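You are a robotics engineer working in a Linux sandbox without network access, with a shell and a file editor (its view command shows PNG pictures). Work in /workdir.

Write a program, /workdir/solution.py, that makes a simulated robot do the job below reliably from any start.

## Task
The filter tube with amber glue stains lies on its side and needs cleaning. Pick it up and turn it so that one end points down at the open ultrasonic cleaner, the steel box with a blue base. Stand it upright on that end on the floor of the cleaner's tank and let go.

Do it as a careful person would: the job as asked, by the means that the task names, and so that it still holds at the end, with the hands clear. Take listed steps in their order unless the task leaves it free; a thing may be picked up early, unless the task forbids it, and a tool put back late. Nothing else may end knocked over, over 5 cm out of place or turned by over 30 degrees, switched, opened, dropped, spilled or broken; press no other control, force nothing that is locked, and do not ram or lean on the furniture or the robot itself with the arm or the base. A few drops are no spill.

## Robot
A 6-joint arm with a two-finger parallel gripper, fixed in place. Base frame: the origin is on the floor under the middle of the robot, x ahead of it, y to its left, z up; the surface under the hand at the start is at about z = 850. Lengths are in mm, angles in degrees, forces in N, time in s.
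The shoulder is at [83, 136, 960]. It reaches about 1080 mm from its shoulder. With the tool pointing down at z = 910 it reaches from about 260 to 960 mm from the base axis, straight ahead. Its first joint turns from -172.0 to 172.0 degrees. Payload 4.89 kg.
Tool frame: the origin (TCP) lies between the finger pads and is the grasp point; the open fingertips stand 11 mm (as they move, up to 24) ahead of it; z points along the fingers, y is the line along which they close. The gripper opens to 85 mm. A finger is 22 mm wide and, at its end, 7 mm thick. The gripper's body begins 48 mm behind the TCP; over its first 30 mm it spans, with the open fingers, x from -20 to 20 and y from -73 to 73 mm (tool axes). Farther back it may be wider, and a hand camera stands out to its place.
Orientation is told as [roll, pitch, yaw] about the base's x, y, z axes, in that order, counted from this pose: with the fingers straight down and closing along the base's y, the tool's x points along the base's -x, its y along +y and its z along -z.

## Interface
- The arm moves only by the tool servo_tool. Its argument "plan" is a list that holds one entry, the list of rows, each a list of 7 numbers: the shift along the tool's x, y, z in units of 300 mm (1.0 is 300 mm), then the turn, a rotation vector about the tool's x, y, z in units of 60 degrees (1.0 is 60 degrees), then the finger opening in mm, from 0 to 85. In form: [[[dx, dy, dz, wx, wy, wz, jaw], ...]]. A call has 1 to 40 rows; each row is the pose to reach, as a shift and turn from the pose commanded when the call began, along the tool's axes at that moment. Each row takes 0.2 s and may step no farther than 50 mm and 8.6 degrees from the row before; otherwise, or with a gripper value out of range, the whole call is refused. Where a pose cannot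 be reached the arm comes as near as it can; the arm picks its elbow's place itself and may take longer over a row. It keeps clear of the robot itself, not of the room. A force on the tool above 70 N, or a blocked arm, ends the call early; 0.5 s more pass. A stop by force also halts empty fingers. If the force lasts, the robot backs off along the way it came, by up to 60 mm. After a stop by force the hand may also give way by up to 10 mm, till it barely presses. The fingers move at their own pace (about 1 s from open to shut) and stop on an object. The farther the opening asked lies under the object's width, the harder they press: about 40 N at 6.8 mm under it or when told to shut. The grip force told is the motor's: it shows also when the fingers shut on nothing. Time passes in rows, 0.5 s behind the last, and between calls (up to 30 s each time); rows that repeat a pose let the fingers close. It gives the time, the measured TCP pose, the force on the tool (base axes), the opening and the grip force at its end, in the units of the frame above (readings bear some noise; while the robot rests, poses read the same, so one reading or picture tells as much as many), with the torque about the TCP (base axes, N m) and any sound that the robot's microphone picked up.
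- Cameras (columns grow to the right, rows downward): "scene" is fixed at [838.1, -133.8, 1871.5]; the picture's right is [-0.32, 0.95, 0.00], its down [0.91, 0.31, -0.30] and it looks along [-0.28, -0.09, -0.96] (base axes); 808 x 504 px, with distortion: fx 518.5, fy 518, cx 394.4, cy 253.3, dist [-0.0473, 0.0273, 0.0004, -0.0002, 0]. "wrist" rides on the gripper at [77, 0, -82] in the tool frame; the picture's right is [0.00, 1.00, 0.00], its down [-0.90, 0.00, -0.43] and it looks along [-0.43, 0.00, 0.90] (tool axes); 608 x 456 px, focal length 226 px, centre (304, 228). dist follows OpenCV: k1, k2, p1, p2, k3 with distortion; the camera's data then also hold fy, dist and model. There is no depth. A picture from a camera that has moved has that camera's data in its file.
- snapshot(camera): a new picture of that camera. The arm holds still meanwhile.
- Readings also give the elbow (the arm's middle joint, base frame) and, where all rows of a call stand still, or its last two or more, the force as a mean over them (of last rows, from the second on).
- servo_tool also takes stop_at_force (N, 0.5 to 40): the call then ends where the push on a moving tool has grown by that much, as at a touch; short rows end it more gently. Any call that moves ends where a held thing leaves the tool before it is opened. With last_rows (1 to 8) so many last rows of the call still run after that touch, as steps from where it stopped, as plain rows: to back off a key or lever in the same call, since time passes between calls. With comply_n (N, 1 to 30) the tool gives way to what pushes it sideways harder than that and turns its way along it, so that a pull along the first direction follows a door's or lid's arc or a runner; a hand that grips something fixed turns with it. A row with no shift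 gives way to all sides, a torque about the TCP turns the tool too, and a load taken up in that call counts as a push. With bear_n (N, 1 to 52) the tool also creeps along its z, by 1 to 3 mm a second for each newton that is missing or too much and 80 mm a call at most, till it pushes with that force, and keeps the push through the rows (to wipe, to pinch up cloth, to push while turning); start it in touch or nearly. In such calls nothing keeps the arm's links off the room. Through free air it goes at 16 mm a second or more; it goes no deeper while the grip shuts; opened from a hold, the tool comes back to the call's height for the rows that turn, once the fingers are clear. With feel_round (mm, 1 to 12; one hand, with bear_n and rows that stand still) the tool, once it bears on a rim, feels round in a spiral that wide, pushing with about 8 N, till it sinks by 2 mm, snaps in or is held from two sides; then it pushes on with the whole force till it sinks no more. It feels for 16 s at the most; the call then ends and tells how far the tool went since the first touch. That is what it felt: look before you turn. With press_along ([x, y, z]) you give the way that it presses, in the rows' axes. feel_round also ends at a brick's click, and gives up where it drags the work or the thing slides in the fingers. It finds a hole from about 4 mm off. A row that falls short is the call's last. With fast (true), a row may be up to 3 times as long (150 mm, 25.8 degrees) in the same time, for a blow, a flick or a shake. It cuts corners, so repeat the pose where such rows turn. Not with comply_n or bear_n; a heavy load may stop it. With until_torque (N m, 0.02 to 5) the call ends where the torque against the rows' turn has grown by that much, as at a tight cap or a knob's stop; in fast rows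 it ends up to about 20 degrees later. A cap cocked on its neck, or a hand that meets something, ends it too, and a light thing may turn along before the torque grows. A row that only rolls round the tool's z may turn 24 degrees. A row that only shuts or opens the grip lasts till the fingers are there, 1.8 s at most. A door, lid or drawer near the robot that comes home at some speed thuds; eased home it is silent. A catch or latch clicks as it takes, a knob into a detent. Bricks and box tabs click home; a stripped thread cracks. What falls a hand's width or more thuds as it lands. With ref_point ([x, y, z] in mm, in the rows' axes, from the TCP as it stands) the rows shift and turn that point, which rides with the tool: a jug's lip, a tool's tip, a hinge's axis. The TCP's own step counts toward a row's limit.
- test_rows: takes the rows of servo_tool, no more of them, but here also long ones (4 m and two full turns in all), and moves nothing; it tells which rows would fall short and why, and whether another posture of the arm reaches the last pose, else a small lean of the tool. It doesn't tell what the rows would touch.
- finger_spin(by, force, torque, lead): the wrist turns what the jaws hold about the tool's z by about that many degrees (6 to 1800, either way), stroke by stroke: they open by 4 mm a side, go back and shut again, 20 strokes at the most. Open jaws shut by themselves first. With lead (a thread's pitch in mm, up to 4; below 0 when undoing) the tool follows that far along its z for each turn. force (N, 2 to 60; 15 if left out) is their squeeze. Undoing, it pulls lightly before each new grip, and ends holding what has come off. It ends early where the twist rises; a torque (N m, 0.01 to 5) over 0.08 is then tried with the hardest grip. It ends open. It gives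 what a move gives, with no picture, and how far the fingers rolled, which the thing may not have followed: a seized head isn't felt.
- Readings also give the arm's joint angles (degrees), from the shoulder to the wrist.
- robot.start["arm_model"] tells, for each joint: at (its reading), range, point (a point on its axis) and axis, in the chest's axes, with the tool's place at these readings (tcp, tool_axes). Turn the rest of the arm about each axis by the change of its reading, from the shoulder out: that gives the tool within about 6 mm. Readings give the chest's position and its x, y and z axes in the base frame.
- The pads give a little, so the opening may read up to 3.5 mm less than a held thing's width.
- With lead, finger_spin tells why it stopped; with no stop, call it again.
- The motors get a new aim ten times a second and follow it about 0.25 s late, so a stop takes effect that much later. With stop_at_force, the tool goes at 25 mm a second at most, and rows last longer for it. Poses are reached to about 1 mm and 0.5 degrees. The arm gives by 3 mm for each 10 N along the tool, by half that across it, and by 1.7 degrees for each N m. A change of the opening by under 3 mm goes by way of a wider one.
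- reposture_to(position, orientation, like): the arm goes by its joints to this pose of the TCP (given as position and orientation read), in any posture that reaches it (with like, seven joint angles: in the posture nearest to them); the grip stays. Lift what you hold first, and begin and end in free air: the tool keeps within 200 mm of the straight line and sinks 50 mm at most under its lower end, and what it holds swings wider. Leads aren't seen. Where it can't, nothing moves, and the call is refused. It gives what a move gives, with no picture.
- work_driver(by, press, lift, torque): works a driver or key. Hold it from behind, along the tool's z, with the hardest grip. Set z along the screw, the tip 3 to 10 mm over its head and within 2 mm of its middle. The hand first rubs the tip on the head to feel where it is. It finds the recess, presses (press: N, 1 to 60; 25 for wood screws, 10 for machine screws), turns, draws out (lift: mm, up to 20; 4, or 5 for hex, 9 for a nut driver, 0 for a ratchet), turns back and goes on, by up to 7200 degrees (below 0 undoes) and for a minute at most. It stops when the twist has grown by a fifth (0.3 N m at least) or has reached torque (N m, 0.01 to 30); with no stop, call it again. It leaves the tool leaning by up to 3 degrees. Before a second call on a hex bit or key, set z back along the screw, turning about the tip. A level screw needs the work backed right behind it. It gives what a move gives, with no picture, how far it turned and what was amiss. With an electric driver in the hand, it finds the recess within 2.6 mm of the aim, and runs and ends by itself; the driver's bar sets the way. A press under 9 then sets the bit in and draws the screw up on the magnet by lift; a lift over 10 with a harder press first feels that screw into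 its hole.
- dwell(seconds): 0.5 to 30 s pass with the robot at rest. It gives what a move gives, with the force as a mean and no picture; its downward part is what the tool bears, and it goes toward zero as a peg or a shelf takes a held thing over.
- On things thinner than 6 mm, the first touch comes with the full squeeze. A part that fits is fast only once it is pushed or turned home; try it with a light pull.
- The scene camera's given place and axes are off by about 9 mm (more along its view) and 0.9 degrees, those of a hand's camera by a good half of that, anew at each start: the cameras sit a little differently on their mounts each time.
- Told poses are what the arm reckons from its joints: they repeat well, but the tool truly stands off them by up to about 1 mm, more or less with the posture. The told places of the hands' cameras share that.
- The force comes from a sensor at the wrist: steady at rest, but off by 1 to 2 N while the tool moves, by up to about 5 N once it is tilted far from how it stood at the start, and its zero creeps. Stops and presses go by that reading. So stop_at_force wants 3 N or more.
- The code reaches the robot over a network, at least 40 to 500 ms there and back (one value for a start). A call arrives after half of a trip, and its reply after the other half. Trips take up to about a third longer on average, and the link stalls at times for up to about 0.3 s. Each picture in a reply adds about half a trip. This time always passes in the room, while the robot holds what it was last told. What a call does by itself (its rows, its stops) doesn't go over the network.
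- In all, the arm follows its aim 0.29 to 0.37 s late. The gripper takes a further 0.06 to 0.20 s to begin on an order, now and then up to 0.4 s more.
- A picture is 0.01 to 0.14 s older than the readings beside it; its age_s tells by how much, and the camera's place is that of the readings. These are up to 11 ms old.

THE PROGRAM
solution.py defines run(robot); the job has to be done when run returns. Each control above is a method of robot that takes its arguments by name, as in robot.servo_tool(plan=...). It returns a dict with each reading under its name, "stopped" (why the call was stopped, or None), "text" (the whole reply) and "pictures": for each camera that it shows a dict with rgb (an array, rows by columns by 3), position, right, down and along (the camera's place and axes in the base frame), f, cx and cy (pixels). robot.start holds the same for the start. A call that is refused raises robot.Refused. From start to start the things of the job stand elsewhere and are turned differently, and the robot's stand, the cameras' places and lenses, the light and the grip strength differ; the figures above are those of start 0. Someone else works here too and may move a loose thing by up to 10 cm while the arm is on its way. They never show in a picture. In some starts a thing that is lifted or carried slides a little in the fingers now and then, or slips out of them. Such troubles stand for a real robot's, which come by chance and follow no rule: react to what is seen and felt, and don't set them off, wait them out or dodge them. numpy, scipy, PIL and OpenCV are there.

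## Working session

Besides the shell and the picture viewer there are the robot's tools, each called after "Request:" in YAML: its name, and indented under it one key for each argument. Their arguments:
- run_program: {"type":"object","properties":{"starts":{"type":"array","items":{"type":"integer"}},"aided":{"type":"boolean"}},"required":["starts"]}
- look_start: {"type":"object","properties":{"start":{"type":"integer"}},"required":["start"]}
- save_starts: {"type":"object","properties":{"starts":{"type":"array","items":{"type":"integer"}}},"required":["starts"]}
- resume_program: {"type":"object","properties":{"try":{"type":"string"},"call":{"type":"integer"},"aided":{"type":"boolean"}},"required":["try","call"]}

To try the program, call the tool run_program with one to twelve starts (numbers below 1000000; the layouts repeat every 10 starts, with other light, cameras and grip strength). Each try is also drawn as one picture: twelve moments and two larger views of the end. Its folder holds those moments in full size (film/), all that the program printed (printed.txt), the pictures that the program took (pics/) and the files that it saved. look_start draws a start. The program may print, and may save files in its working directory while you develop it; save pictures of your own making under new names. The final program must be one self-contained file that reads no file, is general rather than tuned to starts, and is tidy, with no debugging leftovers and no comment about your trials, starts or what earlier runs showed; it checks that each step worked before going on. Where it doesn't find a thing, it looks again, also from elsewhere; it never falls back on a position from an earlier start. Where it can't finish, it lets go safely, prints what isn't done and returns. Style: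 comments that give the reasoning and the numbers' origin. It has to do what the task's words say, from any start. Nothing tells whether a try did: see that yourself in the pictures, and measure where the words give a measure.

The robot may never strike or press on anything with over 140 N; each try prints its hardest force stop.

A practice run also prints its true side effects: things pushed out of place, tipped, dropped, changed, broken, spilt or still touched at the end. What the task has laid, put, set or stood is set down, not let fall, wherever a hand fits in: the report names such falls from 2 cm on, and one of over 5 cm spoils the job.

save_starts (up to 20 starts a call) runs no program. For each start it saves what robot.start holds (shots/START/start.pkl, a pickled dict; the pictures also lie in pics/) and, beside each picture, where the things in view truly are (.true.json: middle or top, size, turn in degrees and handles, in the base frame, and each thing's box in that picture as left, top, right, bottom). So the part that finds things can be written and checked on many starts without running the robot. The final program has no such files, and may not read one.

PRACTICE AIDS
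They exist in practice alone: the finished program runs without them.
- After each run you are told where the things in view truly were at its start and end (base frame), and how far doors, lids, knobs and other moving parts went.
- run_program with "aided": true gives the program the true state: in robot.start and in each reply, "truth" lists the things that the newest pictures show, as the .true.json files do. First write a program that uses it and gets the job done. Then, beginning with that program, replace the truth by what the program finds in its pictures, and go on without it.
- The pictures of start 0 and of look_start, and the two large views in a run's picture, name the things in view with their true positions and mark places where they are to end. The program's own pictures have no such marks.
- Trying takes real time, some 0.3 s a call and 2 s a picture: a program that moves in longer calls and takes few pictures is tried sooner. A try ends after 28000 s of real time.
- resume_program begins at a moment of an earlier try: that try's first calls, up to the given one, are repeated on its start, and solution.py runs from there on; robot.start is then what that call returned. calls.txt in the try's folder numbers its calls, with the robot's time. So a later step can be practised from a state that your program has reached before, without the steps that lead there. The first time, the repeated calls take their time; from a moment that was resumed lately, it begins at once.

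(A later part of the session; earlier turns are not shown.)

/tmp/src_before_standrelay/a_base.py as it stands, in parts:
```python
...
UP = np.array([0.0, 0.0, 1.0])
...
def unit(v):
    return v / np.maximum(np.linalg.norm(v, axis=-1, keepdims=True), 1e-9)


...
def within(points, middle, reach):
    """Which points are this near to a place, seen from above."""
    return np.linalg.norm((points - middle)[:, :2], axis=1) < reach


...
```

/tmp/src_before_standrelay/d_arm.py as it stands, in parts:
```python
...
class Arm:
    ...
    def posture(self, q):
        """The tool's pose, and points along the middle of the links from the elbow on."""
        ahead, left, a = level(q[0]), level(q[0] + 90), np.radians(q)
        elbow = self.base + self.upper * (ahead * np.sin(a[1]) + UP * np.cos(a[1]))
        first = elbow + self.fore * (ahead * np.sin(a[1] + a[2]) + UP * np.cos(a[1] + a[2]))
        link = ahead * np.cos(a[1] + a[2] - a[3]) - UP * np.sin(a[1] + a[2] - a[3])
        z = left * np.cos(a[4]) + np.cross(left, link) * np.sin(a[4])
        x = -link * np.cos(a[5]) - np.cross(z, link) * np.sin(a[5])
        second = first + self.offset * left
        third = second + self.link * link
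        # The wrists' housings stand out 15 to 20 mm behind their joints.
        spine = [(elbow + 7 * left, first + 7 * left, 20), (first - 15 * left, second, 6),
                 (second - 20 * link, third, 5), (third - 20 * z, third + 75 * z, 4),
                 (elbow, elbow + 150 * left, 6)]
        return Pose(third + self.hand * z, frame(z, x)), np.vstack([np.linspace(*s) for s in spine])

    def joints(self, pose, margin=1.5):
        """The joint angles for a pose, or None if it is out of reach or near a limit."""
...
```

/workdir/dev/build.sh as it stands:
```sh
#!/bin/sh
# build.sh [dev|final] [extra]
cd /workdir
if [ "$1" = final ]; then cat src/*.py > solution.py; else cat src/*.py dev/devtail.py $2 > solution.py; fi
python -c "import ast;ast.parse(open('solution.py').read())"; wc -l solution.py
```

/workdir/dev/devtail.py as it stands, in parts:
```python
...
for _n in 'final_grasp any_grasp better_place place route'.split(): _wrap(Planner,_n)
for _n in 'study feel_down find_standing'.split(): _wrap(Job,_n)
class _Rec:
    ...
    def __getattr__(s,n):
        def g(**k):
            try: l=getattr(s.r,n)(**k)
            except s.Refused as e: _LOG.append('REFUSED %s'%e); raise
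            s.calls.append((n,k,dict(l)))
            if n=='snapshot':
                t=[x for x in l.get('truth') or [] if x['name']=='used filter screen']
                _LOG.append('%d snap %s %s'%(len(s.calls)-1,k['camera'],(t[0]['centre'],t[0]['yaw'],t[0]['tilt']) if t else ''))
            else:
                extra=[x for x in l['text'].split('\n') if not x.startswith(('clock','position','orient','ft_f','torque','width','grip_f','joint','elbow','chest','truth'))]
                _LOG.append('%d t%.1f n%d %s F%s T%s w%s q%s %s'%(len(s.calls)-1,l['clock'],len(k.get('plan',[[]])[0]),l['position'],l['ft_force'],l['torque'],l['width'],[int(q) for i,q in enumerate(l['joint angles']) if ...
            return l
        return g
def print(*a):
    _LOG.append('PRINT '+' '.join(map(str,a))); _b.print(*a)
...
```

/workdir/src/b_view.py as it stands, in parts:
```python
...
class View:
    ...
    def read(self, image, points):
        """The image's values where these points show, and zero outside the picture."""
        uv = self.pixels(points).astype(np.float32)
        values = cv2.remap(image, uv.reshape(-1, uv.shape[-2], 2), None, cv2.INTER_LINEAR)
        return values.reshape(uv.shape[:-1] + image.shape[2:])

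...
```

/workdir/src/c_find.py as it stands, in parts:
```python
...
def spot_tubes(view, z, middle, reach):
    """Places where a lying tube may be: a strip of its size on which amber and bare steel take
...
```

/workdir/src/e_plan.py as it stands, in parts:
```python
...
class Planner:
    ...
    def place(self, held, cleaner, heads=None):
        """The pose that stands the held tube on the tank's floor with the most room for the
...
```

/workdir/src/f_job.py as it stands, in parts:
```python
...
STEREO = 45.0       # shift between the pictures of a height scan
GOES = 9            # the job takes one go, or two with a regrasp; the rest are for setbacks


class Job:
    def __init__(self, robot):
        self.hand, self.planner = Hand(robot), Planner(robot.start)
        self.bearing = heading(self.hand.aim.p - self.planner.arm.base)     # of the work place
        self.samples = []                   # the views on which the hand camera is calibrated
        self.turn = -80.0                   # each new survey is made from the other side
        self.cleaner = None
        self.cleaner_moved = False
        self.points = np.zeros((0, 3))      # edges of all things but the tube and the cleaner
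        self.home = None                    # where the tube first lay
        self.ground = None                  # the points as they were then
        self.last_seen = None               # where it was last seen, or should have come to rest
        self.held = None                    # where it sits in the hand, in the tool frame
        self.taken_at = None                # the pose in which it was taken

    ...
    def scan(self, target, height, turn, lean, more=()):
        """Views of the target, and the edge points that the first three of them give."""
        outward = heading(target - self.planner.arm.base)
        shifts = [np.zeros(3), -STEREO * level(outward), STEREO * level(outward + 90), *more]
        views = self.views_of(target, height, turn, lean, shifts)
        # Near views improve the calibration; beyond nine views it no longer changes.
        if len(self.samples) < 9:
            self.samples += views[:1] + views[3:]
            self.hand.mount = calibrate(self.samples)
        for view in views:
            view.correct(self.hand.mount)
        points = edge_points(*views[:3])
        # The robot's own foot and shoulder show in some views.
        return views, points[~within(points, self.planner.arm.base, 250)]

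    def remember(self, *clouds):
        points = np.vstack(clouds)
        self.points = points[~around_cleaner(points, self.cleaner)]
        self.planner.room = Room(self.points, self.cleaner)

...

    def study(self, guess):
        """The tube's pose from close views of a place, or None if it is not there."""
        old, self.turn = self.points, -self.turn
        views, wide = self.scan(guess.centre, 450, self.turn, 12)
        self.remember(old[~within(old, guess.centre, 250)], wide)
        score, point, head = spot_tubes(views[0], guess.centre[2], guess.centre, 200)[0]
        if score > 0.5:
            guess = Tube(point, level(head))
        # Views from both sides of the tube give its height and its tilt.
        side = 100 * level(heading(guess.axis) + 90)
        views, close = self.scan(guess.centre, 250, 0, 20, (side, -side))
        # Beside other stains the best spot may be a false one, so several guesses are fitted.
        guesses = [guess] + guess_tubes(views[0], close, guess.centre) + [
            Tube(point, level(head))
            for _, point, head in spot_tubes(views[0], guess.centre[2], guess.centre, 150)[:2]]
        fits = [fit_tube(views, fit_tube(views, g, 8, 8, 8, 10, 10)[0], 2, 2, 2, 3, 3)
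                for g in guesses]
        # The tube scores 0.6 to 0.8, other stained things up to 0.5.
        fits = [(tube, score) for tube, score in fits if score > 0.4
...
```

View /tmp/z.png

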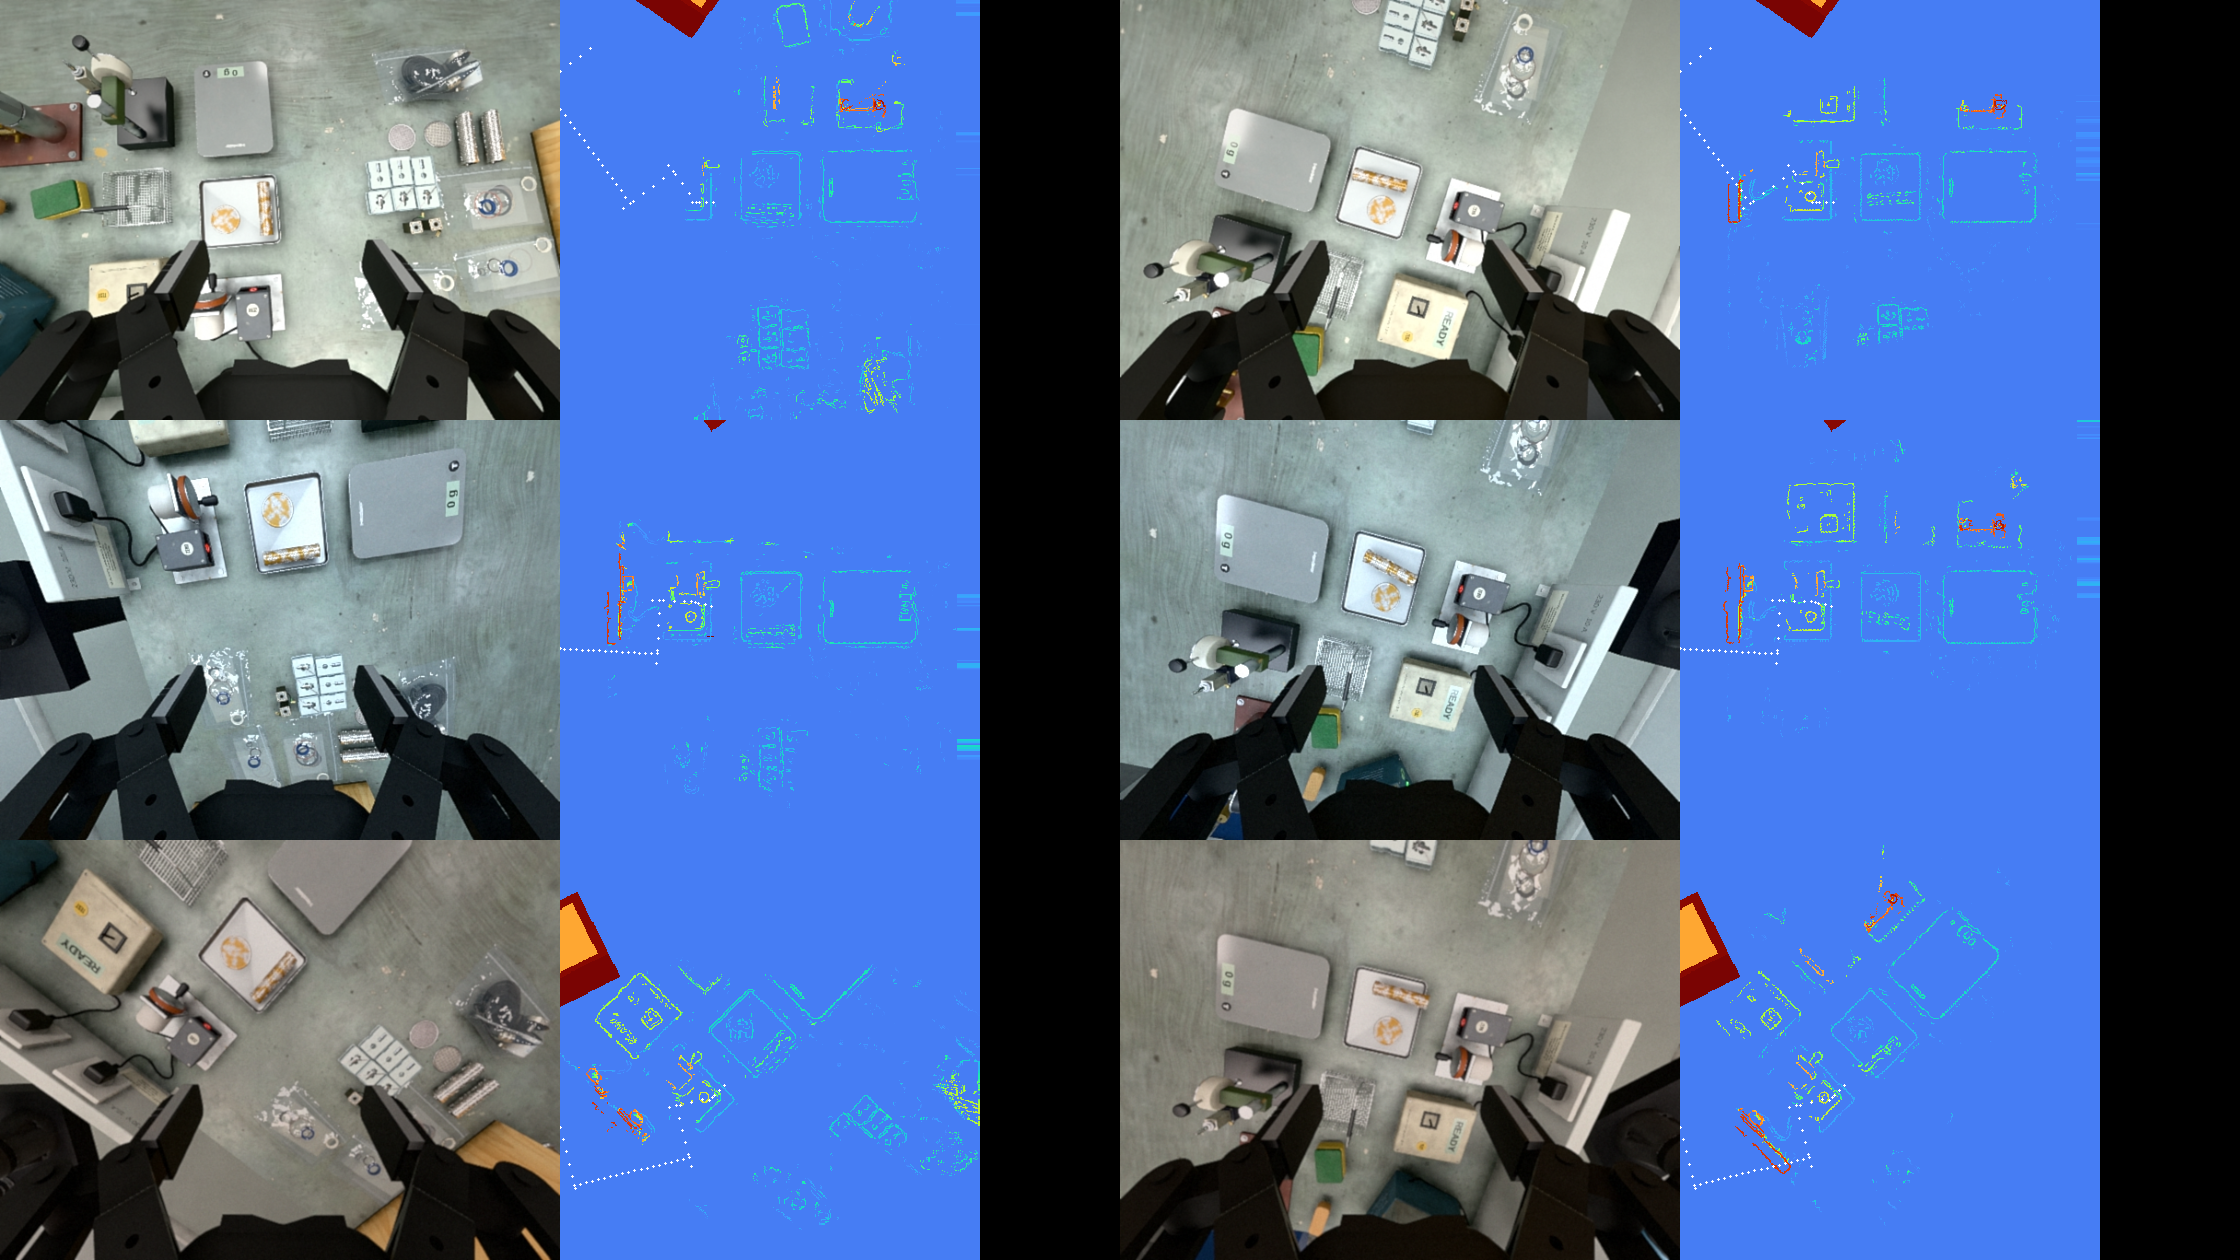

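```bash
cd /workdir && cp -r src /tmp/src_before_strips && python - <<'EOF'
p='src/d_arm.py'; s=open(p).read()
s=s.replace('''        """The tool's pose, and points along the middle of the links from the elbow on."""''',
'''        """The tool's pose, and points along the middle of the links, the forearm's first."""''')
s=s.replace('''        # The wrists' housings stand out 15 to 20 mm behind their joints.
        spine = [(elbow + 7 * left, first + 7 * left, 20), (first - 15 * left, second, 6),
                 (second - 20 * link, third, 5), (third - 20 * z, third + 75 * z, 4),
                 (elbow, elbow + 150 * left, 6)]
''','''        # The wrists' housings stand out 15 to 20 mm behind their joints. The upper arm runs
        # 138 mm to the left, like the shoulder; only its outer half comes over the bench.
        spine = [(elbow + 7 * left, first + 7 * left, 20), (first - 15 * left, second, 6),
                 (second - 20 * link, third, 5), (third - 20 * z, third + 75 * z, 4),
                 (elbow, elbow + 150 * left, 6),
                 ((self.base + elbow) / 2 + 138 * left, elbow + 138 * left, 11)]
''')
open(p,'w').write(s)

p='src/f_job.py'; s=open(p).read()
s=s.replace('''GOES = 9            # the job takes one go, or two with a regrasp; the rest are for setbacks
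''','''GOES = 20           # the job takes one go, or two with a regrasp; the rest are for setbacks
''')
s=s.replace('''        self.turn = -80.0                   # each new survey is made from the other side
''','''        self.turns = itertools.cycle((0, 50, -50))      # each new close look is from another side
''')
s=s.replace('''        # Near views improve the calibration; beyond nine views it no longer changes.
        if len(self.samples) < 9:
''','''        # Near views improve the calibration; beyond a dozen views it no longer changes.
        if len(self.samples) < 12:
''')
s=s.replace('''    def study(self, guess):
        """The tube's pose from close views of a place, or None if it is not there."""
        old, self.turn = self.points, -self.turn
        views, wide = self.scan(guess.centre, 450, self.turn, 12)
        self.remember(old[~within(old, guess.centre, 250)], wide)
        score, point, head = spot_tubes(views[0], guess.centre[2], guess.centre, 200)[0]
''','''    def survey(self, place):
        """Map the bench from the robot out to just beyond a place, as the arm will lie low over
        all of that. One scan shows a strip 250 mm deep. Gives a view of the place."""
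        base = self.planner.arm.base * (1, 1, 0)
        outward = place * (1, 1, 0) - base
        far = max(np.linalg.norm(outward) + 80, 400)
        clouds = [self.points[~within(self.points, place, 250)]]
        for reach in np.linspace(400, far, int(np.ceil((far - 400) / 250)) + 1):
            views, points = self.scan(base + reach * unit(outward) + place[2] * UP, 450, 0, 12)
            clouds.append(points)
        self.remember(*clouds)
        return views[0]

    def study(self, guess):
        """The tube's pose from close views of a place, or None if it is not there."""
        view = self.survey(guess.centre)
        score, point, head = spot_tubes(view, guess.centre[2], guess.centre, 200)[0]
''')
s=s.replace("self.scan(guess.centre, 250, 0, 20, (side, -side))","self.scan(guess.centre, 250, next(self.turns), 20, (side, -side))")
open(p,'w').write(s)
EOF
awk 'length>100{print FILENAME": "FNR}' src/*.py
sed -i "s/'study feel_down find_standing'/'study feel_down find_standing'/" dev/devtail.py
python - <<'EOF'
p='/workdir/dev/devtail.py'; s=open(p).read()
s=s.replace("""            return l
        return g
def print""","""                for x in extra:
                    if 'leant' in x or 'out of reach' in x: _b.print('DEV call %d: %s'%(len(s.calls)-1,x[:110]))
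            return l
        return g
def print""")
open(p,'w').write(s)
EOF
dev/build.sh dev
```

```text
1468 solution.py
```

Request:
run_program:
  starts: [142,143,146,149,140]
  aided: true

```text
start 142: the program ran to its end; ended at 143 s after 82 calls; force stops 0; side effects: none; picture: runs/020_start142/film.png
truly, at the start (base frame, mm): used filter screen middle [805.0, -561.0, 868.0], turned 90.0 degrees; cleaner lid middle [556.0, -72.0, 1132.0], turned to 105.0 degrees (shut 0.0, open 105.0); ultrasonic cleaner plug middle [458.0, 20.0, 950.0], turned 90.0 degrees; ultrasonic cleaner middle [620.0, 18.0, 947.0], turned 145.0 degrees; ultrasonic cleaner cord middle [522.0, -43.0, 867.0]; coil tester plug middle [458.0, -310.0, 950.0], turned 90.0 degrees
truly, at the end (base frame, mm): used filter screen middle [617.0, 18.0, 1003.0], turned 132.0 degrees; cleaner lid middle [556.0, -72.0, 1132.0], turned to 105.0 degrees (shut 0.0, open 105.0); ultrasonic cleaner plug middle [458.0, 20.0, 950.0], turned 90.0 degrees; ultrasonic cleaner middle [620.0, 18.0, 947.0], turned 145.0 degrees; ultrasonic cleaner cord middle [522.0, -43.0, 867.0]; coil tester plug middle [458.0, -310.0, 950.0], turned 90.0 degrees; coil test key middle [660.0, -240.0, 900.0], slid to -0.0 (shut 0.0, open 2.0)
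truly, parts that move: cleaner lid turns from 0 (shut) to 105 (open) degrees: 105 at the start, 105 to 105 on the way, 105 at the end; coil test key slides from 0 (shut) to 2 (open) mm: -0 at the start, -0 to -0 on the way, -0 at the end; encoder wheel crank turns from 0 (shut) to 360 (open) degrees: 0 at the start, 0 to 0 on the way, 0 at the end; counter zero key slides from 0 (shut) to 2 (open) mm: -0 at the start, -0 to -0 on the way, -0 at the end; nozzle case lid turns from 0 (shut) to 170 (open) degrees: -0 at the start, -0 to -0 on the way, -0 at the end; needle case lid turns from 0 (shut) to 170 (open) degrees: -0 at the start, -0 to -0 on the way, -0 at the end; gauge plunger slides from 0 (shut) to 25 (open) mm: -0 at the start, -0 to -0 on the way, -0 at the end; nozzle case lid turns from 0 (shut) to 170 (open) degrees: -0 at the start, -0 to -0 on the way, -0 at the end
Done: the tube stands upright on the floor of the cleaner's tank.

start 143: the program ran to its end; ended at 147 s after 74 calls; force stops 0; side effects: none; picture: runs/020_start143/film.png
truly, at the start (base frame, mm): used filter screen middle [455.0, -542.0, 868.0], turned 45.0 degrees; pulse counter plug middle [288.0, -218.0, 950.0], turned 45.0 degrees; encoder wheel crank middle [420.0, -349.0, 914.0], turned to 0.0 degrees (shut 0.0, open 360.0); counter zero key middle [344.0, -384.0, 912.0], slid to -0.0 (shut 0.0, open 2.0); coil tester plug middle [387.0, -119.0, 950.0], turned 45.0 degrees; pulse counter cord middle [288.0, -272.0, 867.0]; coil tester cord middle [423.0, -161.0, 865.0]; coil tester middle [537.0, -226.0, 888.0], turned 45.0 degrees; coil test key middle [580.0, -212.0, 900.0], slid to -0.0 (shut 0.0, open 2.0); used strainer disc middle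 [508.0, -468.0, 855.0], turned 45.0 degrees; steel parts tray middle [495.0, -502.0, 859.0], turned 45.0 degrees
truly, at the end (base frame, mm): used filter screen middle [796.0, -19.0, 1003.0], turned 147.0 degrees; cleaner lid middle [709.0, 48.0, 1132.0], turned to 105.0 degrees (shut 0.0, open 105.0); ultrasonic cleaner middle [788.0, -30.0, 947.0], turned 46.0 degrees; cleaner timer dial middle [822.0, -136.0, 892.0], turned to 0.0 degrees (shut 0.0, open 180.0); coil test key middle [580.0, -212.0, 900.0], slid to -0.0 (shut 0.0, open 2.0); air pump knob middle [1050.0, -251.0, 1042.0], slid to -0.0 (shut 0.0, open 60.0); cleaner start key middle [894.0, -42.0, 894.0], slid to -0.0 (shut 0.0, open 2.0)
truly, parts that move: encoder wheel crank turns from 0 (shut) to 360 (open) degrees: 0 at the start, 0 to 0 on the way, 0 at the end; counter zero key slides from 0 (shut) to 2 (open) mm: -0 at the start, -0 to -0 on the way, -0 at the end; coil test key slides from 0 (shut) to 2 (open) mm: -0 at the start, -0 to -0 on the way, -0 at the end; cleaner lid turns from 0 (shut) to 105 (open) degrees: 105 at the start, 105 to 105 on the way, 105 at the end; gauge plunger slides from 0 (shut) to 25 (open) mm: -0 at the start, -0 to -0 on the way, -0 at the end; cleaner timer dial turns from 0 (shut) to 180 (open) degrees: 0 at the start, 0 to 0 on the way, 0 at the end; cleaner start key slides from 0 (shut) to 2 (open) mm: -0 at the start, -0 to -0 on the way, -0 at the end; nozzle case lid turns from 0 (shut) to 170 (open) degrees: -0 at the start, -0 to -0 on the way, -0 at the end
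Done: the tube stands upright on the floor of the cleaner's tank.

start 146: the program ran to its end; ended at 206 s after 108 calls; force stops 0; side effects: none; picture: runs/020_start146/film.png
truly, at the start (base frame, mm): used filter screen middle [805.0, 39.0, 868.0], turned 90.0 degrees; coil tester plug middle [458.0, 290.0, 950.0], turned 90.0 degrees; pulse counter plug middle [458.0, 150.0, 950.0], turned 90.0 degrees; encoder wheel crank middle [643.0, 150.0, 914.0], turned to 0.0 degrees (shut 0.0, open 360.0); coil tester cord middle [514.0, 285.0, 865.0]; counter zero key middle [615.0, 72.0, 912.0], slid to -0.0 (shut 0.0, open 2.0); pulse counter cord middle [496.0, 112.0, 867.0]; coil tester middle [640.0, 320.0, 888.0], turned 90.0 degrees; coil test key middle [660.0, 360.0, 900.0], slid to -0.0 (shut 0.0, open 2.0); used strainer disc middle [790.0, 128.0, 855.0], turned 90.0 degrees; cleaner start key middle [648.0, 539.0, 894.0], slid to -0.0 (shut 0.0, open 2.0); ultrasonic cleaner plug middle [458.0, 620.0, 950.0], turned 90.0 degrees; steel parts tray middle [805.0, 95.0, 859.0], turned 90.0 degrees
truly, at the end (base frame, mm): used filter screen middle [676.0, 641.0, 1003.0], turned -49.0 degrees; cleaner lid middle [765.0, 709.0, 1132.0], turned to 105.0 degrees (shut 0.0, open 105.0); ultrasonic cleaner middle [676.0, 643.0, 947.0], turned -53.0 degrees; coil test key middle [660.0, 360.0, 900.0], slid to -0.0 (shut 0.0, open 2.0); ultrasonic cleaner plug middle [458.0, 620.0, 950.0], turned 90.0 degrees; sponge middle [860.0, 480.0, 866.0]; ultrasonic cleaner cord middle [583.0, 692.0, 891.0]; coil tester middle [640.0, 320.0, 888.0], turned 90.0 degrees; air pump knob middle [1020.0, 665.0, 1042.0], slid to -0.0 (shut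 0.0, open 60.0); parts brush middle [860.0, 650.0, 867.0], turned 82.0 degrees; filter housing cap middle [1020.0, 505.0, 965.0], turned 90.0 degrees; coil tester plug middle [458.0, 290.0, 950.0], turned 90.0 degrees; wire basket middle [850.0, 310.0, 897.0], turned 90.0 degrees
truly, parts that move: encoder wheel crank turns from 0 (shut) to 360 (open) degrees: 0 at the start, 0 to 0 on the way, 0 at the end; counter zero key slides from 0 (shut) to 2 (open) mm: -0 at the start, -0 to -0 on the way, -0 at the end; coil test key slides from 0 (shut) to 2 (open) mm: -0 at the start, -0 to -0 on the way, -0 at the end; cleaner start key slides from 0 (shut) to 2 (open) mm: -0 at the start, -0 to -0 on the way, -0 at the end; cleaner lid turns from 0 (shut) to 105 (open) degrees: 104.9 at the start, 104.9 to 105 on the way, 105 at the end; cleaner timer dial turns from 0 (shut) to 180 (open) degrees: 0 at the start, 0 to 0 on the way, 0 at the end; nozzle case lid turns from 0 (shut) to 170 (open) degrees: -0 at the start, -0 to -0 on the way, -0 at the end; needle case lid turns from 0 (shut) to 170 (open) degrees: -0 at the start, -0 to -0 on the way, -0 at the end
Setback: the tube is not where it was.
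Done: the tube stands upright on the floor of the cleaner's tank.

start 149: the program ran to its end; ended at 322 s after 159 calls; force stops 0; side effects: none; picture: runs/020_start149/film.png
truly, at the start (base frame, mm): used filter screen middle [754.0, 385.0, 868.0], turned 135.0 degrees; cleaner lid middle [295.0, 551.0, 1134.0], turned to 100.0 degrees (shut 0.0, open 105.0); coil tester plug middle [331.0, 317.0, 950.0], turned 135.0 degrees; ultrasonic cleaner plug middle [98.0, 550.0, 950.0], turned 135.0 degrees; pulse counter plug middle [430.0, 218.0, 950.0], turned 135.0 degrees; ultrasonic cleaner middle [248.0, 643.0, 947.0], turned -153.0 degrees; coil test key middle [424.0, 509.0, 900.0], slid to -0.0 (shut 0.0, open 2.0); coil tester cord middle [374.0, 353.0, 865.0]; ultrasonic cleaner cord middle [217.0, 552.0, 868.0]; coil tester middle [438.0, 467.0, 888.0], turned 135.0 degrees
truly, at the end (base frame, mm): used filter screen middle [237.0, 649.0, 1003.0], turned 150.0 degrees; cleaner lid middle [295.0, 551.0, 1134.0], turned to 100.1 degrees (shut 0.0, open 105.0); ultrasonic cleaner middle [248.0, 643.0, 947.0], turned -153.0 degrees; coil tester plug middle [331.0, 317.0, 950.0], turned 135.0 degrees; coil test key middle [424.0, 509.0, 900.0], slid to -0.0 (shut 0.0, open 2.0); ultrasonic cleaner plug middle [98.0, 550.0, 950.0], turned 135.0 degrees; coil tester middle [438.0, 467.0, 888.0], turned 135.0 degrees; ultrasonic cleaner cord middle [217.0, 552.0, 868.0]
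truly, parts that move: cleaner lid turns from 0 (shut) to 105 (open) degrees: 100 at the start, 100 to 100.1 on the way, 100.1 at the end; coil test key slides from 0 (shut) to 2 (open) mm: -0 at the start, -0 to -0 on the way, -0 at the end; encoder wheel crank turns from 0 (shut) to 360 (open) degrees: 0 at the start, 0 to 0 on the way, 0 at the end; counter zero key slides from 0 (shut) to 2 (open) mm: -0 at the start, -0 to -0 on the way, -0 at the end; gauge plunger slides from 0 (shut) to 25 (open) mm: -0 at the start, -0 to -0 on the way, -0 at the end; nozzle case lid turns from 0 (shut) to 170 (open) degrees: -0 at the start, -0 to -0 on the way, -0 at the end; needle case lid turns from 0 (shut) to 170 (open) degrees: -0 at the start, -0 to -0 on the way, -0 at the end; nozzle case lid turns from 0 (shut) to 170 (open) degrees: -0 at the start, -0 to -0 on the way, -0 at the end
Setback: the tube is not where it was.
Done: the tube stands upright on the floor of the cleaner's tank.

start 140: the program ran to its end; ended at 162 s after 76 calls; force stops 0; side effects: none; picture: runs/020_start140/film.png
truly, at the start (base frame, mm): used filter screen middle [561.0, -506.0, 868.0], turned 45.0 degrees; encoder wheel crank middle [526.0, -314.0, 914.0], turned to 0.0 degrees (shut 0.0, open 360.0); counter zero key middle [450.0, -349.0, 912.0], slid to -0.0 (shut 0.0, open 2.0); pulse counter plug middle [394.0, -182.0, 950.0], turned 45.0 degrees; coil tester plug middle [493.0, -83.0, 950.0], turned 45.0 degrees; pulse counter cord middle [394.0, -237.0, 867.0]; used strainer disc middle [614.0, -433.0, 855.0], turned 45.0 degrees; coil tester middle [643.0, -191.0, 888.0], turned 45.0 degrees; steel parts tray middle [601.0, -467.0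, 859.0], turned 45.0 degrees; coil test key middle [686.0, -177.0, 900.0], slid to -0.0 (shut 0.0, open 2.0); coil tester cord middle [529.0, -126.0, 865.0]; wire basket middle [785.0, -347.0, 897.0], turned 45.0 degrees
truly, at the end (base frame, mm): used filter screen middle [851.0, -64.0, 1003.0], turned 129.0 degrees; cleaner lid middle [802.0, 36.0, 1132.0], turned to 105.0 degrees (shut 0.0, open 105.0); ultrasonic cleaner middle [851.0, -62.0, 947.0], turned 27.0 degrees; coil test key middle [686.0, -177.0, 900.0], slid to -0.0 (shut 0.0, open 2.0); cleaner timer dial middle [850.0, -174.0, 892.0], turned to 0.0 degrees (shut 0.0, open 180.0); coil tester middle [643.0, -191.0, 888.0], turned 45.0 degrees; coil tester plug middle [493.0, -83.0, 950.0], turned 45.0 degrees; cleaner start key middle [948.0, -108.0, 894.0], slid to -0.0 (shut 0.0, open 2.0)
truly, parts that move: encoder wheel crank turns from 0 (shut) to 360 (open) degrees: 0 at the start, 0 to 0 on the way, 0 at the end; counter zero key slides from 0 (shut) to 2 (open) mm: -0 at the start, -0 to -0 on the way, -0 at the end; coil test key slides from 0 (shut) to 2 (open) mm: -0 at the start, -0 to -0 on the way, -0 at the end; cleaner lid turns from 0 (shut) to 105 (open) degrees: 105 at the start, 105 to 105 on the way, 105 at the end; cleaner timer dial turns from 0 (shut) to 180 (open) degrees: 0 at the start, 0 to 0 on the way, 0 at the end; cleaner start key slides from 0 (shut) to 2 (open) mm: -0 at the start, -0 to -0 on the way, -0 at the end; nozzle case lid turns from 0 (shut) to 170 (open) degrees: -0 at the start, -0 to -0 on the way, -0 at the end; gauge plunger slides from 0 (shut) to 25 (open) mm: -0 at the start, -0 to -0 on the way, -0 at the end
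Done: the tube stands upright on the floor of the cleaner's tank.
```

```bash
cd /workdir; ls; ls tries 2>/dev/null | tail -20; cat dev/lg.sh; cat dev/build.sh; wc -l src/*.py
```

```text
dev
pics
runs
shots
solution.py
src
start0
#!/bin/sh
# compact log: lg.sh run [from-call]
awk -v f=${2:-37} '$1+0>=f{on=1} on' /workdir/runs/$1/log.txt | grep -v -e 'route ->' -e is_blotched -e edge_points -e 'calibrate ->' | sed -e 's/ T\[[^]]*\] w/ w/' -e 's/ q\[[^]]*\]//' -e 's/mean force.*//' -e 's/the force on the tool changed.*/TOUCH/' -e 's/ \[[0-9.]*s\]$//' | cut -c1-150
#!/bin/sh
# build.sh [dev|final] [extra]
cd /workdir
if [ "$1" = final ]; then cat src/*.py > solution.py; else cat src/*.py dev/devtail.py $2 > solution.py; fi
python -c "import ast;ast.parse(open('solution.py').read())"; wc -l solution.py
  109 src/a_base.py
  211 src/b_view.py
  284 src/c_find.py
  142 src/d_arm.py
  238 src/e_plan.py
  433 src/f_job.py
 1417 total
```

```bash
cd /workdir; cat src/a_base.py src/b_view.py
```

```text
"""Stand the glue-stained filter tube upright in the tank of the ultrasonic cleaner.

The hand camera surveys the cleaner and the tube, is calibrated on those pictures, and gives
a height map of the bench. The tube is taken near one end with a leaning hand, so that the
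hand stays above the tank's rim once the tube hangs upright, and is lowered until it touches.
Lengths are in mm and angles in degrees, in the robot's base frame unless said otherwise.
"""
import itertools
from collections import namedtuple
from functools import cached_property, lru_cache

import cv2
import numpy as np
from scipy.optimize import least_squares
from scipy.spatial.transform import Rotation

UP = np.array([0.0, 0.0, 1.0])
BENCH = 850.0               # the work surface, as given with the robot

# Sizes of the things, measured in calibrated pictures.
HALF = 57.0                 # half the tube's length
RADIUS = 14.5               # of its end rings; the perforated wall is 1 mm thinner
RIM = BENCH + 194.0         # top of the cleaner
FLOOR = RIM - 98.0          # floor of its tank
BOX = (95.0, 85.0)          # half sizes of its top, along and across the lid's hinge
FRAME = (79.0, 71.0)        # the inner edge of the bright frame on that top
BEVEL = 3.0                 # the frame's edges show this far under its top
TANK = (75.0, 68.0)         # the tank's walls
LID = 170.0                 # length of the lid, which stands open by 100 to 105 degrees
SKY = RIM + LID + 50.0      # the lid is the tallest thing: a hand above this is free


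class Setback(Exception):
    """A step did not work; the job has to look again and start over from what it sees."""


# ---------------------------------------------------------------- geometry

Pose = namedtuple("Pose", "p R")
Tube = namedtuple("Tube", "centre axis")


def unit(v):
    return v / np.maximum(np.linalg.norm(v, axis=-1, keepdims=True), 1e-9)


def level(angle):
    """The horizontal direction with this heading."""
    return np.array([np.cos(np.radians(angle)), np.sin(np.radians(angle)), 0.0])


def heading(v):
    return np.degrees(np.arctan2(v[1], v[0]))


def skew(a, b):
    """The angle between two lines."""
    return np.degrees(np.arccos(min(abs(a @ b), 1.0)))


def within(points, middle, reach):
    """Which points are this near to a place, seen from above."""
    return np.linalg.norm((points - middle)[:, :2], axis=1) < reach


def turn_between(a, b):
    return np.degrees(Rotation.from_matrix(a.T @ b).magnitude())


def about(axis, angle):
    return Rotation.from_rotvec(angle * axis, degrees=True).as_matrix()


def frame(z, x):
    """Axes with the given z, and x as near to the given one as it can be."""
    x = unit(x - z * (x @ z))
    return np.column_stack([x, np.cross(z, x), z])


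def leaning(head, lean, side=1):
    """Tool axes with the fingers leaning from straight down toward a heading and closing
    horizontally. The hand camera is on top (side 1) or underneath (side -1)."""
    ahead, s, c = level(head), np.sin(np.radians(lean)), np.cos(np.radians(lean))
    return frame(ahead * s - UP * c, side * (ahead * c + UP * s))


def to_tool(tube, pose):
    return Tube((tube.centre - pose.p) @ pose.R, tube.axis @ pose.R)


def to_base(tube, pose):
    return Tube(pose.p + pose.R @ tube.centre, pose.R @ tube.axis)


def finger_tip(jaw):
    """How far the tips stand ahead of the TCP (11 mm open, 24 shut): each finger swings on a
    57.5 mm link whose pivot lies 5.7 mm off the middle."""
    return np.sqrt(57.5 ** 2 - (jaw / 2 - 5.7) ** 2) - 33.0


def finger_boxes(jaw):
    """Corners (low, high) of the boxes that enclose both fingers and the palm, tool frame."""
    h, tip = jaw / 2, finger_tip(jaw)
    finger = [((-11, h, tip - 38), (11, h + 7.5, tip)),                     # pad
              ((-8, h + 7, tip - 38), (8, h + 13, tip - 7)),                # its backing
              ((-20, h, tip - 55), (20, h + 31, tip - 38)),                 # knuckle
              ((-20, 0, -90), (20, max(h + 31, 64), tip - 55))]             # links and palm
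    finger = np.array(finger, float)
    return np.vstack([finger, finger * (1, -1, 1)])


# ---------------------------------------------------------------- pictures

class View:
    """A picture with its camera. For the hand camera, tool and jaw tell what the hand hides."""

    def __init__(self, picture, tool=None, jaw=None):
        self.K = np.array([[picture["f"], 0, picture["cx"]],
                           [0, picture.get("fy", picture["f"]), picture["cy"]], [0, 0, 1.0]])
        self.rgb = np.ascontiguousarray(picture["rgb"])
        if "dist" in picture:
            self.rgb = cv2.undistort(self.rgb, self.K, np.array(picture["dist"], float))
        self.grey = cv2.cvtColor(self.rgb, cv2.COLOR_RGB2GRAY)
        self.size = self.grey.shape[::-1]
        axes = np.column_stack([picture["right"], picture["down"], picture["along"]])
        self.told = Pose(np.array(picture["position"], float),
                         Rotation.from_matrix(axes).as_matrix())
        self.p, self.R = self.told
        self.tool, self.jaw = tool, jaw

    def correct(self, mount):
        """Apply the mount's error: a shift and a rotation vector along the camera's axes."""
        self.p = self.told.p + self.told.R @ mount[:3]
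        self.R = self.told.R @ Rotation.from_rotvec(mount[3:], degrees=True).as_matrix()

    def pixels(self, points):
        c = (points - self.p) @ self.R
        return c[..., :2] / np.maximum(c[..., 2:], 1.0) * self.K.diagonal()[:2] + self.K[:2, 2]

    def rays(self, pixels):
        return (pixels - self.K[:2, 2]) / self.K.diagonal()[:2] @ self.R[:, :2].T + self.R[:, 2]

    def pixel_size(self, point):
        return max((point - self.p) @ self.R[:, 2], 1.0) / self.K[0, 0]

    def read(self, image, points):
        """The image's values where these points show, and zero outside the picture."""
        uv = self.pixels(points).astype(np.float32)
        values = cv2.remap(image, uv.reshape(-1, uv.shape[-2], 2), None, cv2.INTER_LINEAR)
        return values.reshape(uv.shape[:-1] + image.shape[2:])

    def homography(self, origin, ex=(1, 0, 0), ey=(0, 1, 0)):
        """Takes (i, j, 1) to the pixel of the point origin + i ex + j ey."""
        return self.K @ self.R.T @ np.column_stack([ex, ey, origin - self.p])

    def free(self):
        """1 where the picture shows the room, 0 on the hand and the picture's border."""
        mask = np.ones(self.grey.shape, np.uint8)
        if self.tool is not None:
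            for box in finger_boxes(self.jaw):
                corners = np.array(list(itertools.product(*box.T))) @ self.tool.R.T + self.tool.p
                cv2.fillConvexPoly(mask, cv2.convexHull(self.pixels(corners).astype(np.int32)), 0)
        return cv2.erode(mask, np.ones((7, 7)), borderValue=0).astype(np.float32)

    @cached_property
    def shade(self):
        """Log brightness, so that a step means the same under any exposure."""
        return cv2.GaussianBlur(np.log(self.grey.astype(np.float32) + 20), (0, 0), 0.7)

    @cached_property
    def tint(self):
        """Log colours, zero on grey. Most of any picture is grey, so its median is the cast."""
        logs = np.log(cv2.GaussianBlur(self.rgb.astype(np.float32), (0, 0), 0.6) + 20)
        logs -= logs.mean(2, keepdims=True)
        return logs - np.median(logs[self.grey > 50][::7], axis=0)

    @cached_property
    def amber(self):
        """How amber each pixel is, about 1 on thick glue. The last two terms keep out red and
        yellow things."""
        r, g, b = cv2.split(self.tint)
        return np.clip(np.minimum(r - b, np.minimum(2 * (g - b), 8 * (r - g))) - 0.1, 0, 1)

    @cached_property
    def features(self):
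        keys, descriptors = cv2.SIFT_create(1500, contrastThreshold=0.015).detectAndCompute(
            self.grey, self.free().astype(np.uint8))
        # OpenCV's SIFT works on a doubled picture, which shifts its points by a quarter pixel.
        return np.array([key.pt for key in keys]).reshape(-1, 2) - 0.25, descriptors


def warp(image, homography, size):
    return cv2.warpPerspective(image, homography, size,
                               flags=cv2.INTER_LINEAR | cv2.WARP_INVERSE_MAP)


def ray_miss(a, b, in_a, in_b):
    """By how many pixels the rays of matched points miss each other (Sampson's distance)."""
    r, s, base = a.rays(in_a), b.rays(in_b), unit(b.p - a.p)
    spread = np.linalg.norm(np.hstack([np.cross(base, r), np.cross(base, s)]), axis=1)
    return (np.cross(base, r) * s).sum(1) / spread * a.K[0, 0]


@lru_cache
def matches(a, b):
    """The pixels, in each of two views, of the features that both show."""
    (in_a, of_a), (in_b, of_b) = a.features, b.features
    found = cv2.BFMatcher().knnMatch(of_a, of_b, 2) if min(len(in_a), len(in_b)) > 10 else []
    i, j = np.array([(m.queryIdx, m.trainIdx) for m, rival in found
                     if m.distance < 0.8 * rival.distance], int).reshape(-1, 2).T
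    return in_a[i], in_b[j]


def calibrate(views):
    """The error of the hand camera's mount that lets matched rays of these views meet."""
    pairs = [(a, b, *matches(a, b)) for a, b in itertools.combinations(views, 2)
             if turn_between(a.R, b.R) > 10 and np.linalg.norm(a.p - b.p) > 40]
    spread = np.array([6, 6, 10, 0.6, 0.6, 0.6])    # how far the mount is told to be off

    def residuals(mount, scale):
        for view in views:
            view.correct(mount)
        miss = np.concatenate([ray_miss(*pair) for pair in pairs] + [np.zeros(0)])
        # Cauchy weights, ever narrower, drop the false matches.
        miss = np.sign(miss) * scale * np.sqrt(np.log1p((miss / scale) ** 2))
        return np.concatenate([miss, mount / spread])

    mount = np.zeros(6)
    for scale in (4, 1.5, 0.5):
        mount = least_squares(residuals, mount, bounds=(-4 * spread, 4 * spread), args=(scale,)).x
    return mount


def edge_points(main, *others):
    """Points on the sharp edges that main shows, by sweeping level planes through the views.
    The others are shifted at right angles, so that edges of any direction get a height."""
    def mean(image):
        return cv2.blur(image, (5, 5))

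    def smooth(view):
        return cv2.GaussianBlur(16 * np.sqrt(view.grey.astype(np.float32)), (0, 0), 0.7)

    # One plane for each 0.6 pixel of parallax, from under the bench to near the camera.
    step = 0.6 / (main.K[0, 0] * max(np.linalg.norm(v.p - main.p) for v in others))
    nearness = np.arange(1 / (main.p[2] - BENCH + 15), 1 / max(main.p[2] - SKY, 110), step)
    a = smooth(main)
    mean_a = mean(a)
    spread_a = mean(a * a) - mean_a ** 2
    match = np.zeros((len(nearness),) + a.shape, np.float32)
    for view in others:
        image, free = smooth(view), view.free()
        for k, z in enumerate(main.p[2] - 1 / nearness):
            carry = view.homography(z * UP) @ np.linalg.inv(main.homography(z * UP))
            b = warp(image, carry, main.size)
            mean_b = mean(b)
            # Correlation, damped by the grain of an even surface (a variance of about 4).
            alike = 2 * (mean(a * b) - mean_a * mean_b) / (spread_a + mean(b * b) - mean_b ** 2 + 4)
            match[k] += cv2.blur(alike * warp(free, carry, main.size), (3, 3)) / len(others)

    best = match.argmax(0)
    near = np.clip(best + np.arange(-3, 4)[:, None, None], 0, len(match) - 1)
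    below, peak, above = np.take_along_axis(match, near[2:5], 0)
    plane = best + (above - below) / (2 * (2 * peak - below - above) + 1e-6)
    np.put_along_axis(match, near, -1, 0)
    sure = (peak > 0.7) & (peak > match.max(0) + 0.12) & (best > 0) & (best < len(match) - 1)
    planes = np.where(sure & (main.free() > 0), 16 * plane, -99).astype(np.int16)
    cv2.filterSpeckles(planes, -99, 40, 12)
    # The window smears an edge's height over its neighbours: keep the edge's crest alone.
    slope = cv2.magnitude(cv2.Sobel(a, -1, 1, 0), cv2.Sobel(a, -1, 0, 1))
    rows, columns = np.nonzero((planes > -99) & (slope > 0.75 * cv2.dilate(slope, np.ones((7, 7)))))
    rays = main.rays(np.column_stack([columns, rows]))
    drop = 1 / (nearness[0] + step * plane[rows, columns])
    return (main.p - rays * (drop / rays[:, 2])[:, None])[rays[:, 2] < -0.3]


def search_plane(view, images, z, middle, reach, cell, angles, rate):
    """Rate every place and heading on a level plane. The images are seen from straight above,
    turned to each heading, and given to rate. Gives the best places as (score, point, heading)."""
    n = int(2 * reach / cell)
    found = []
    for angle in angles:
        ex, ey = cell * level(angle), cell * level(angle + 90)
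        origin = np.array([middle[0], middle[1], z]) - n / 2 * (ex + ey)
        carry = view.homography(origin, ex, ey)
        score = rate(*[warp(image, carry, (n, n)) for image in images])
        for _ in range(3):
            _, top, _, (i, j) = cv2.minMaxLoc(score)
            found.append((top, origin + i * ex + j * ey, angle))
            cv2.circle(score, (i, j), int(60 / cell), -9, -1)
    return distinct([f for f in found if (f[1] - view.p) @ view.R[:, 2] > 0])


def distinct(found):
    """The finds, best first, without those within 60 mm of a better one."""
    kept = []
    for find in sorted(found, key=lambda f: -f[0]):
        if all(np.linalg.norm(find[1] - other[1]) > 60 for other in kept):
            kept.append(find)
    return kept


def patch(image, cell, x, y, length, width):
    """For each place, the mean over a rectangle that lies (x, y) mm from it."""
    size = [2 * int(side / cell / 2) + 1 for side in (length, width)]
    return np.roll(cv2.blur(image, size), (-round(y / cell), -round(x / cell)), (0, 1))


def climb(rate, spread, rounds=14):
    """The offsets, within about spread, that rate likes best, and their score. Each round draws
    a swarm from the spread of the last one's best; this steps over the ripples of a texture.
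    Of offsets that are rated about alike, the smaller ones win."""
    random = np.random.default_rng(0)
    spread = np.array(spread, float)
    centre, shape = np.zeros(len(spread)), np.eye(len(spread))
    for _ in range(rounds):
        swarm = random.multivariate_normal(centre, shape, 160, method="cholesky")
        best = swarm[np.argsort(0.002 * (swarm ** 2).sum(1) - rate(swarm * spread))[:20]]
        shape = 0.25 * shape + 0.75 * (best - centre).T @ (best - centre) / len(best)
        centre = best.mean(0)
    return centre * spread, float(rate(centre[None] * spread)[0])
```

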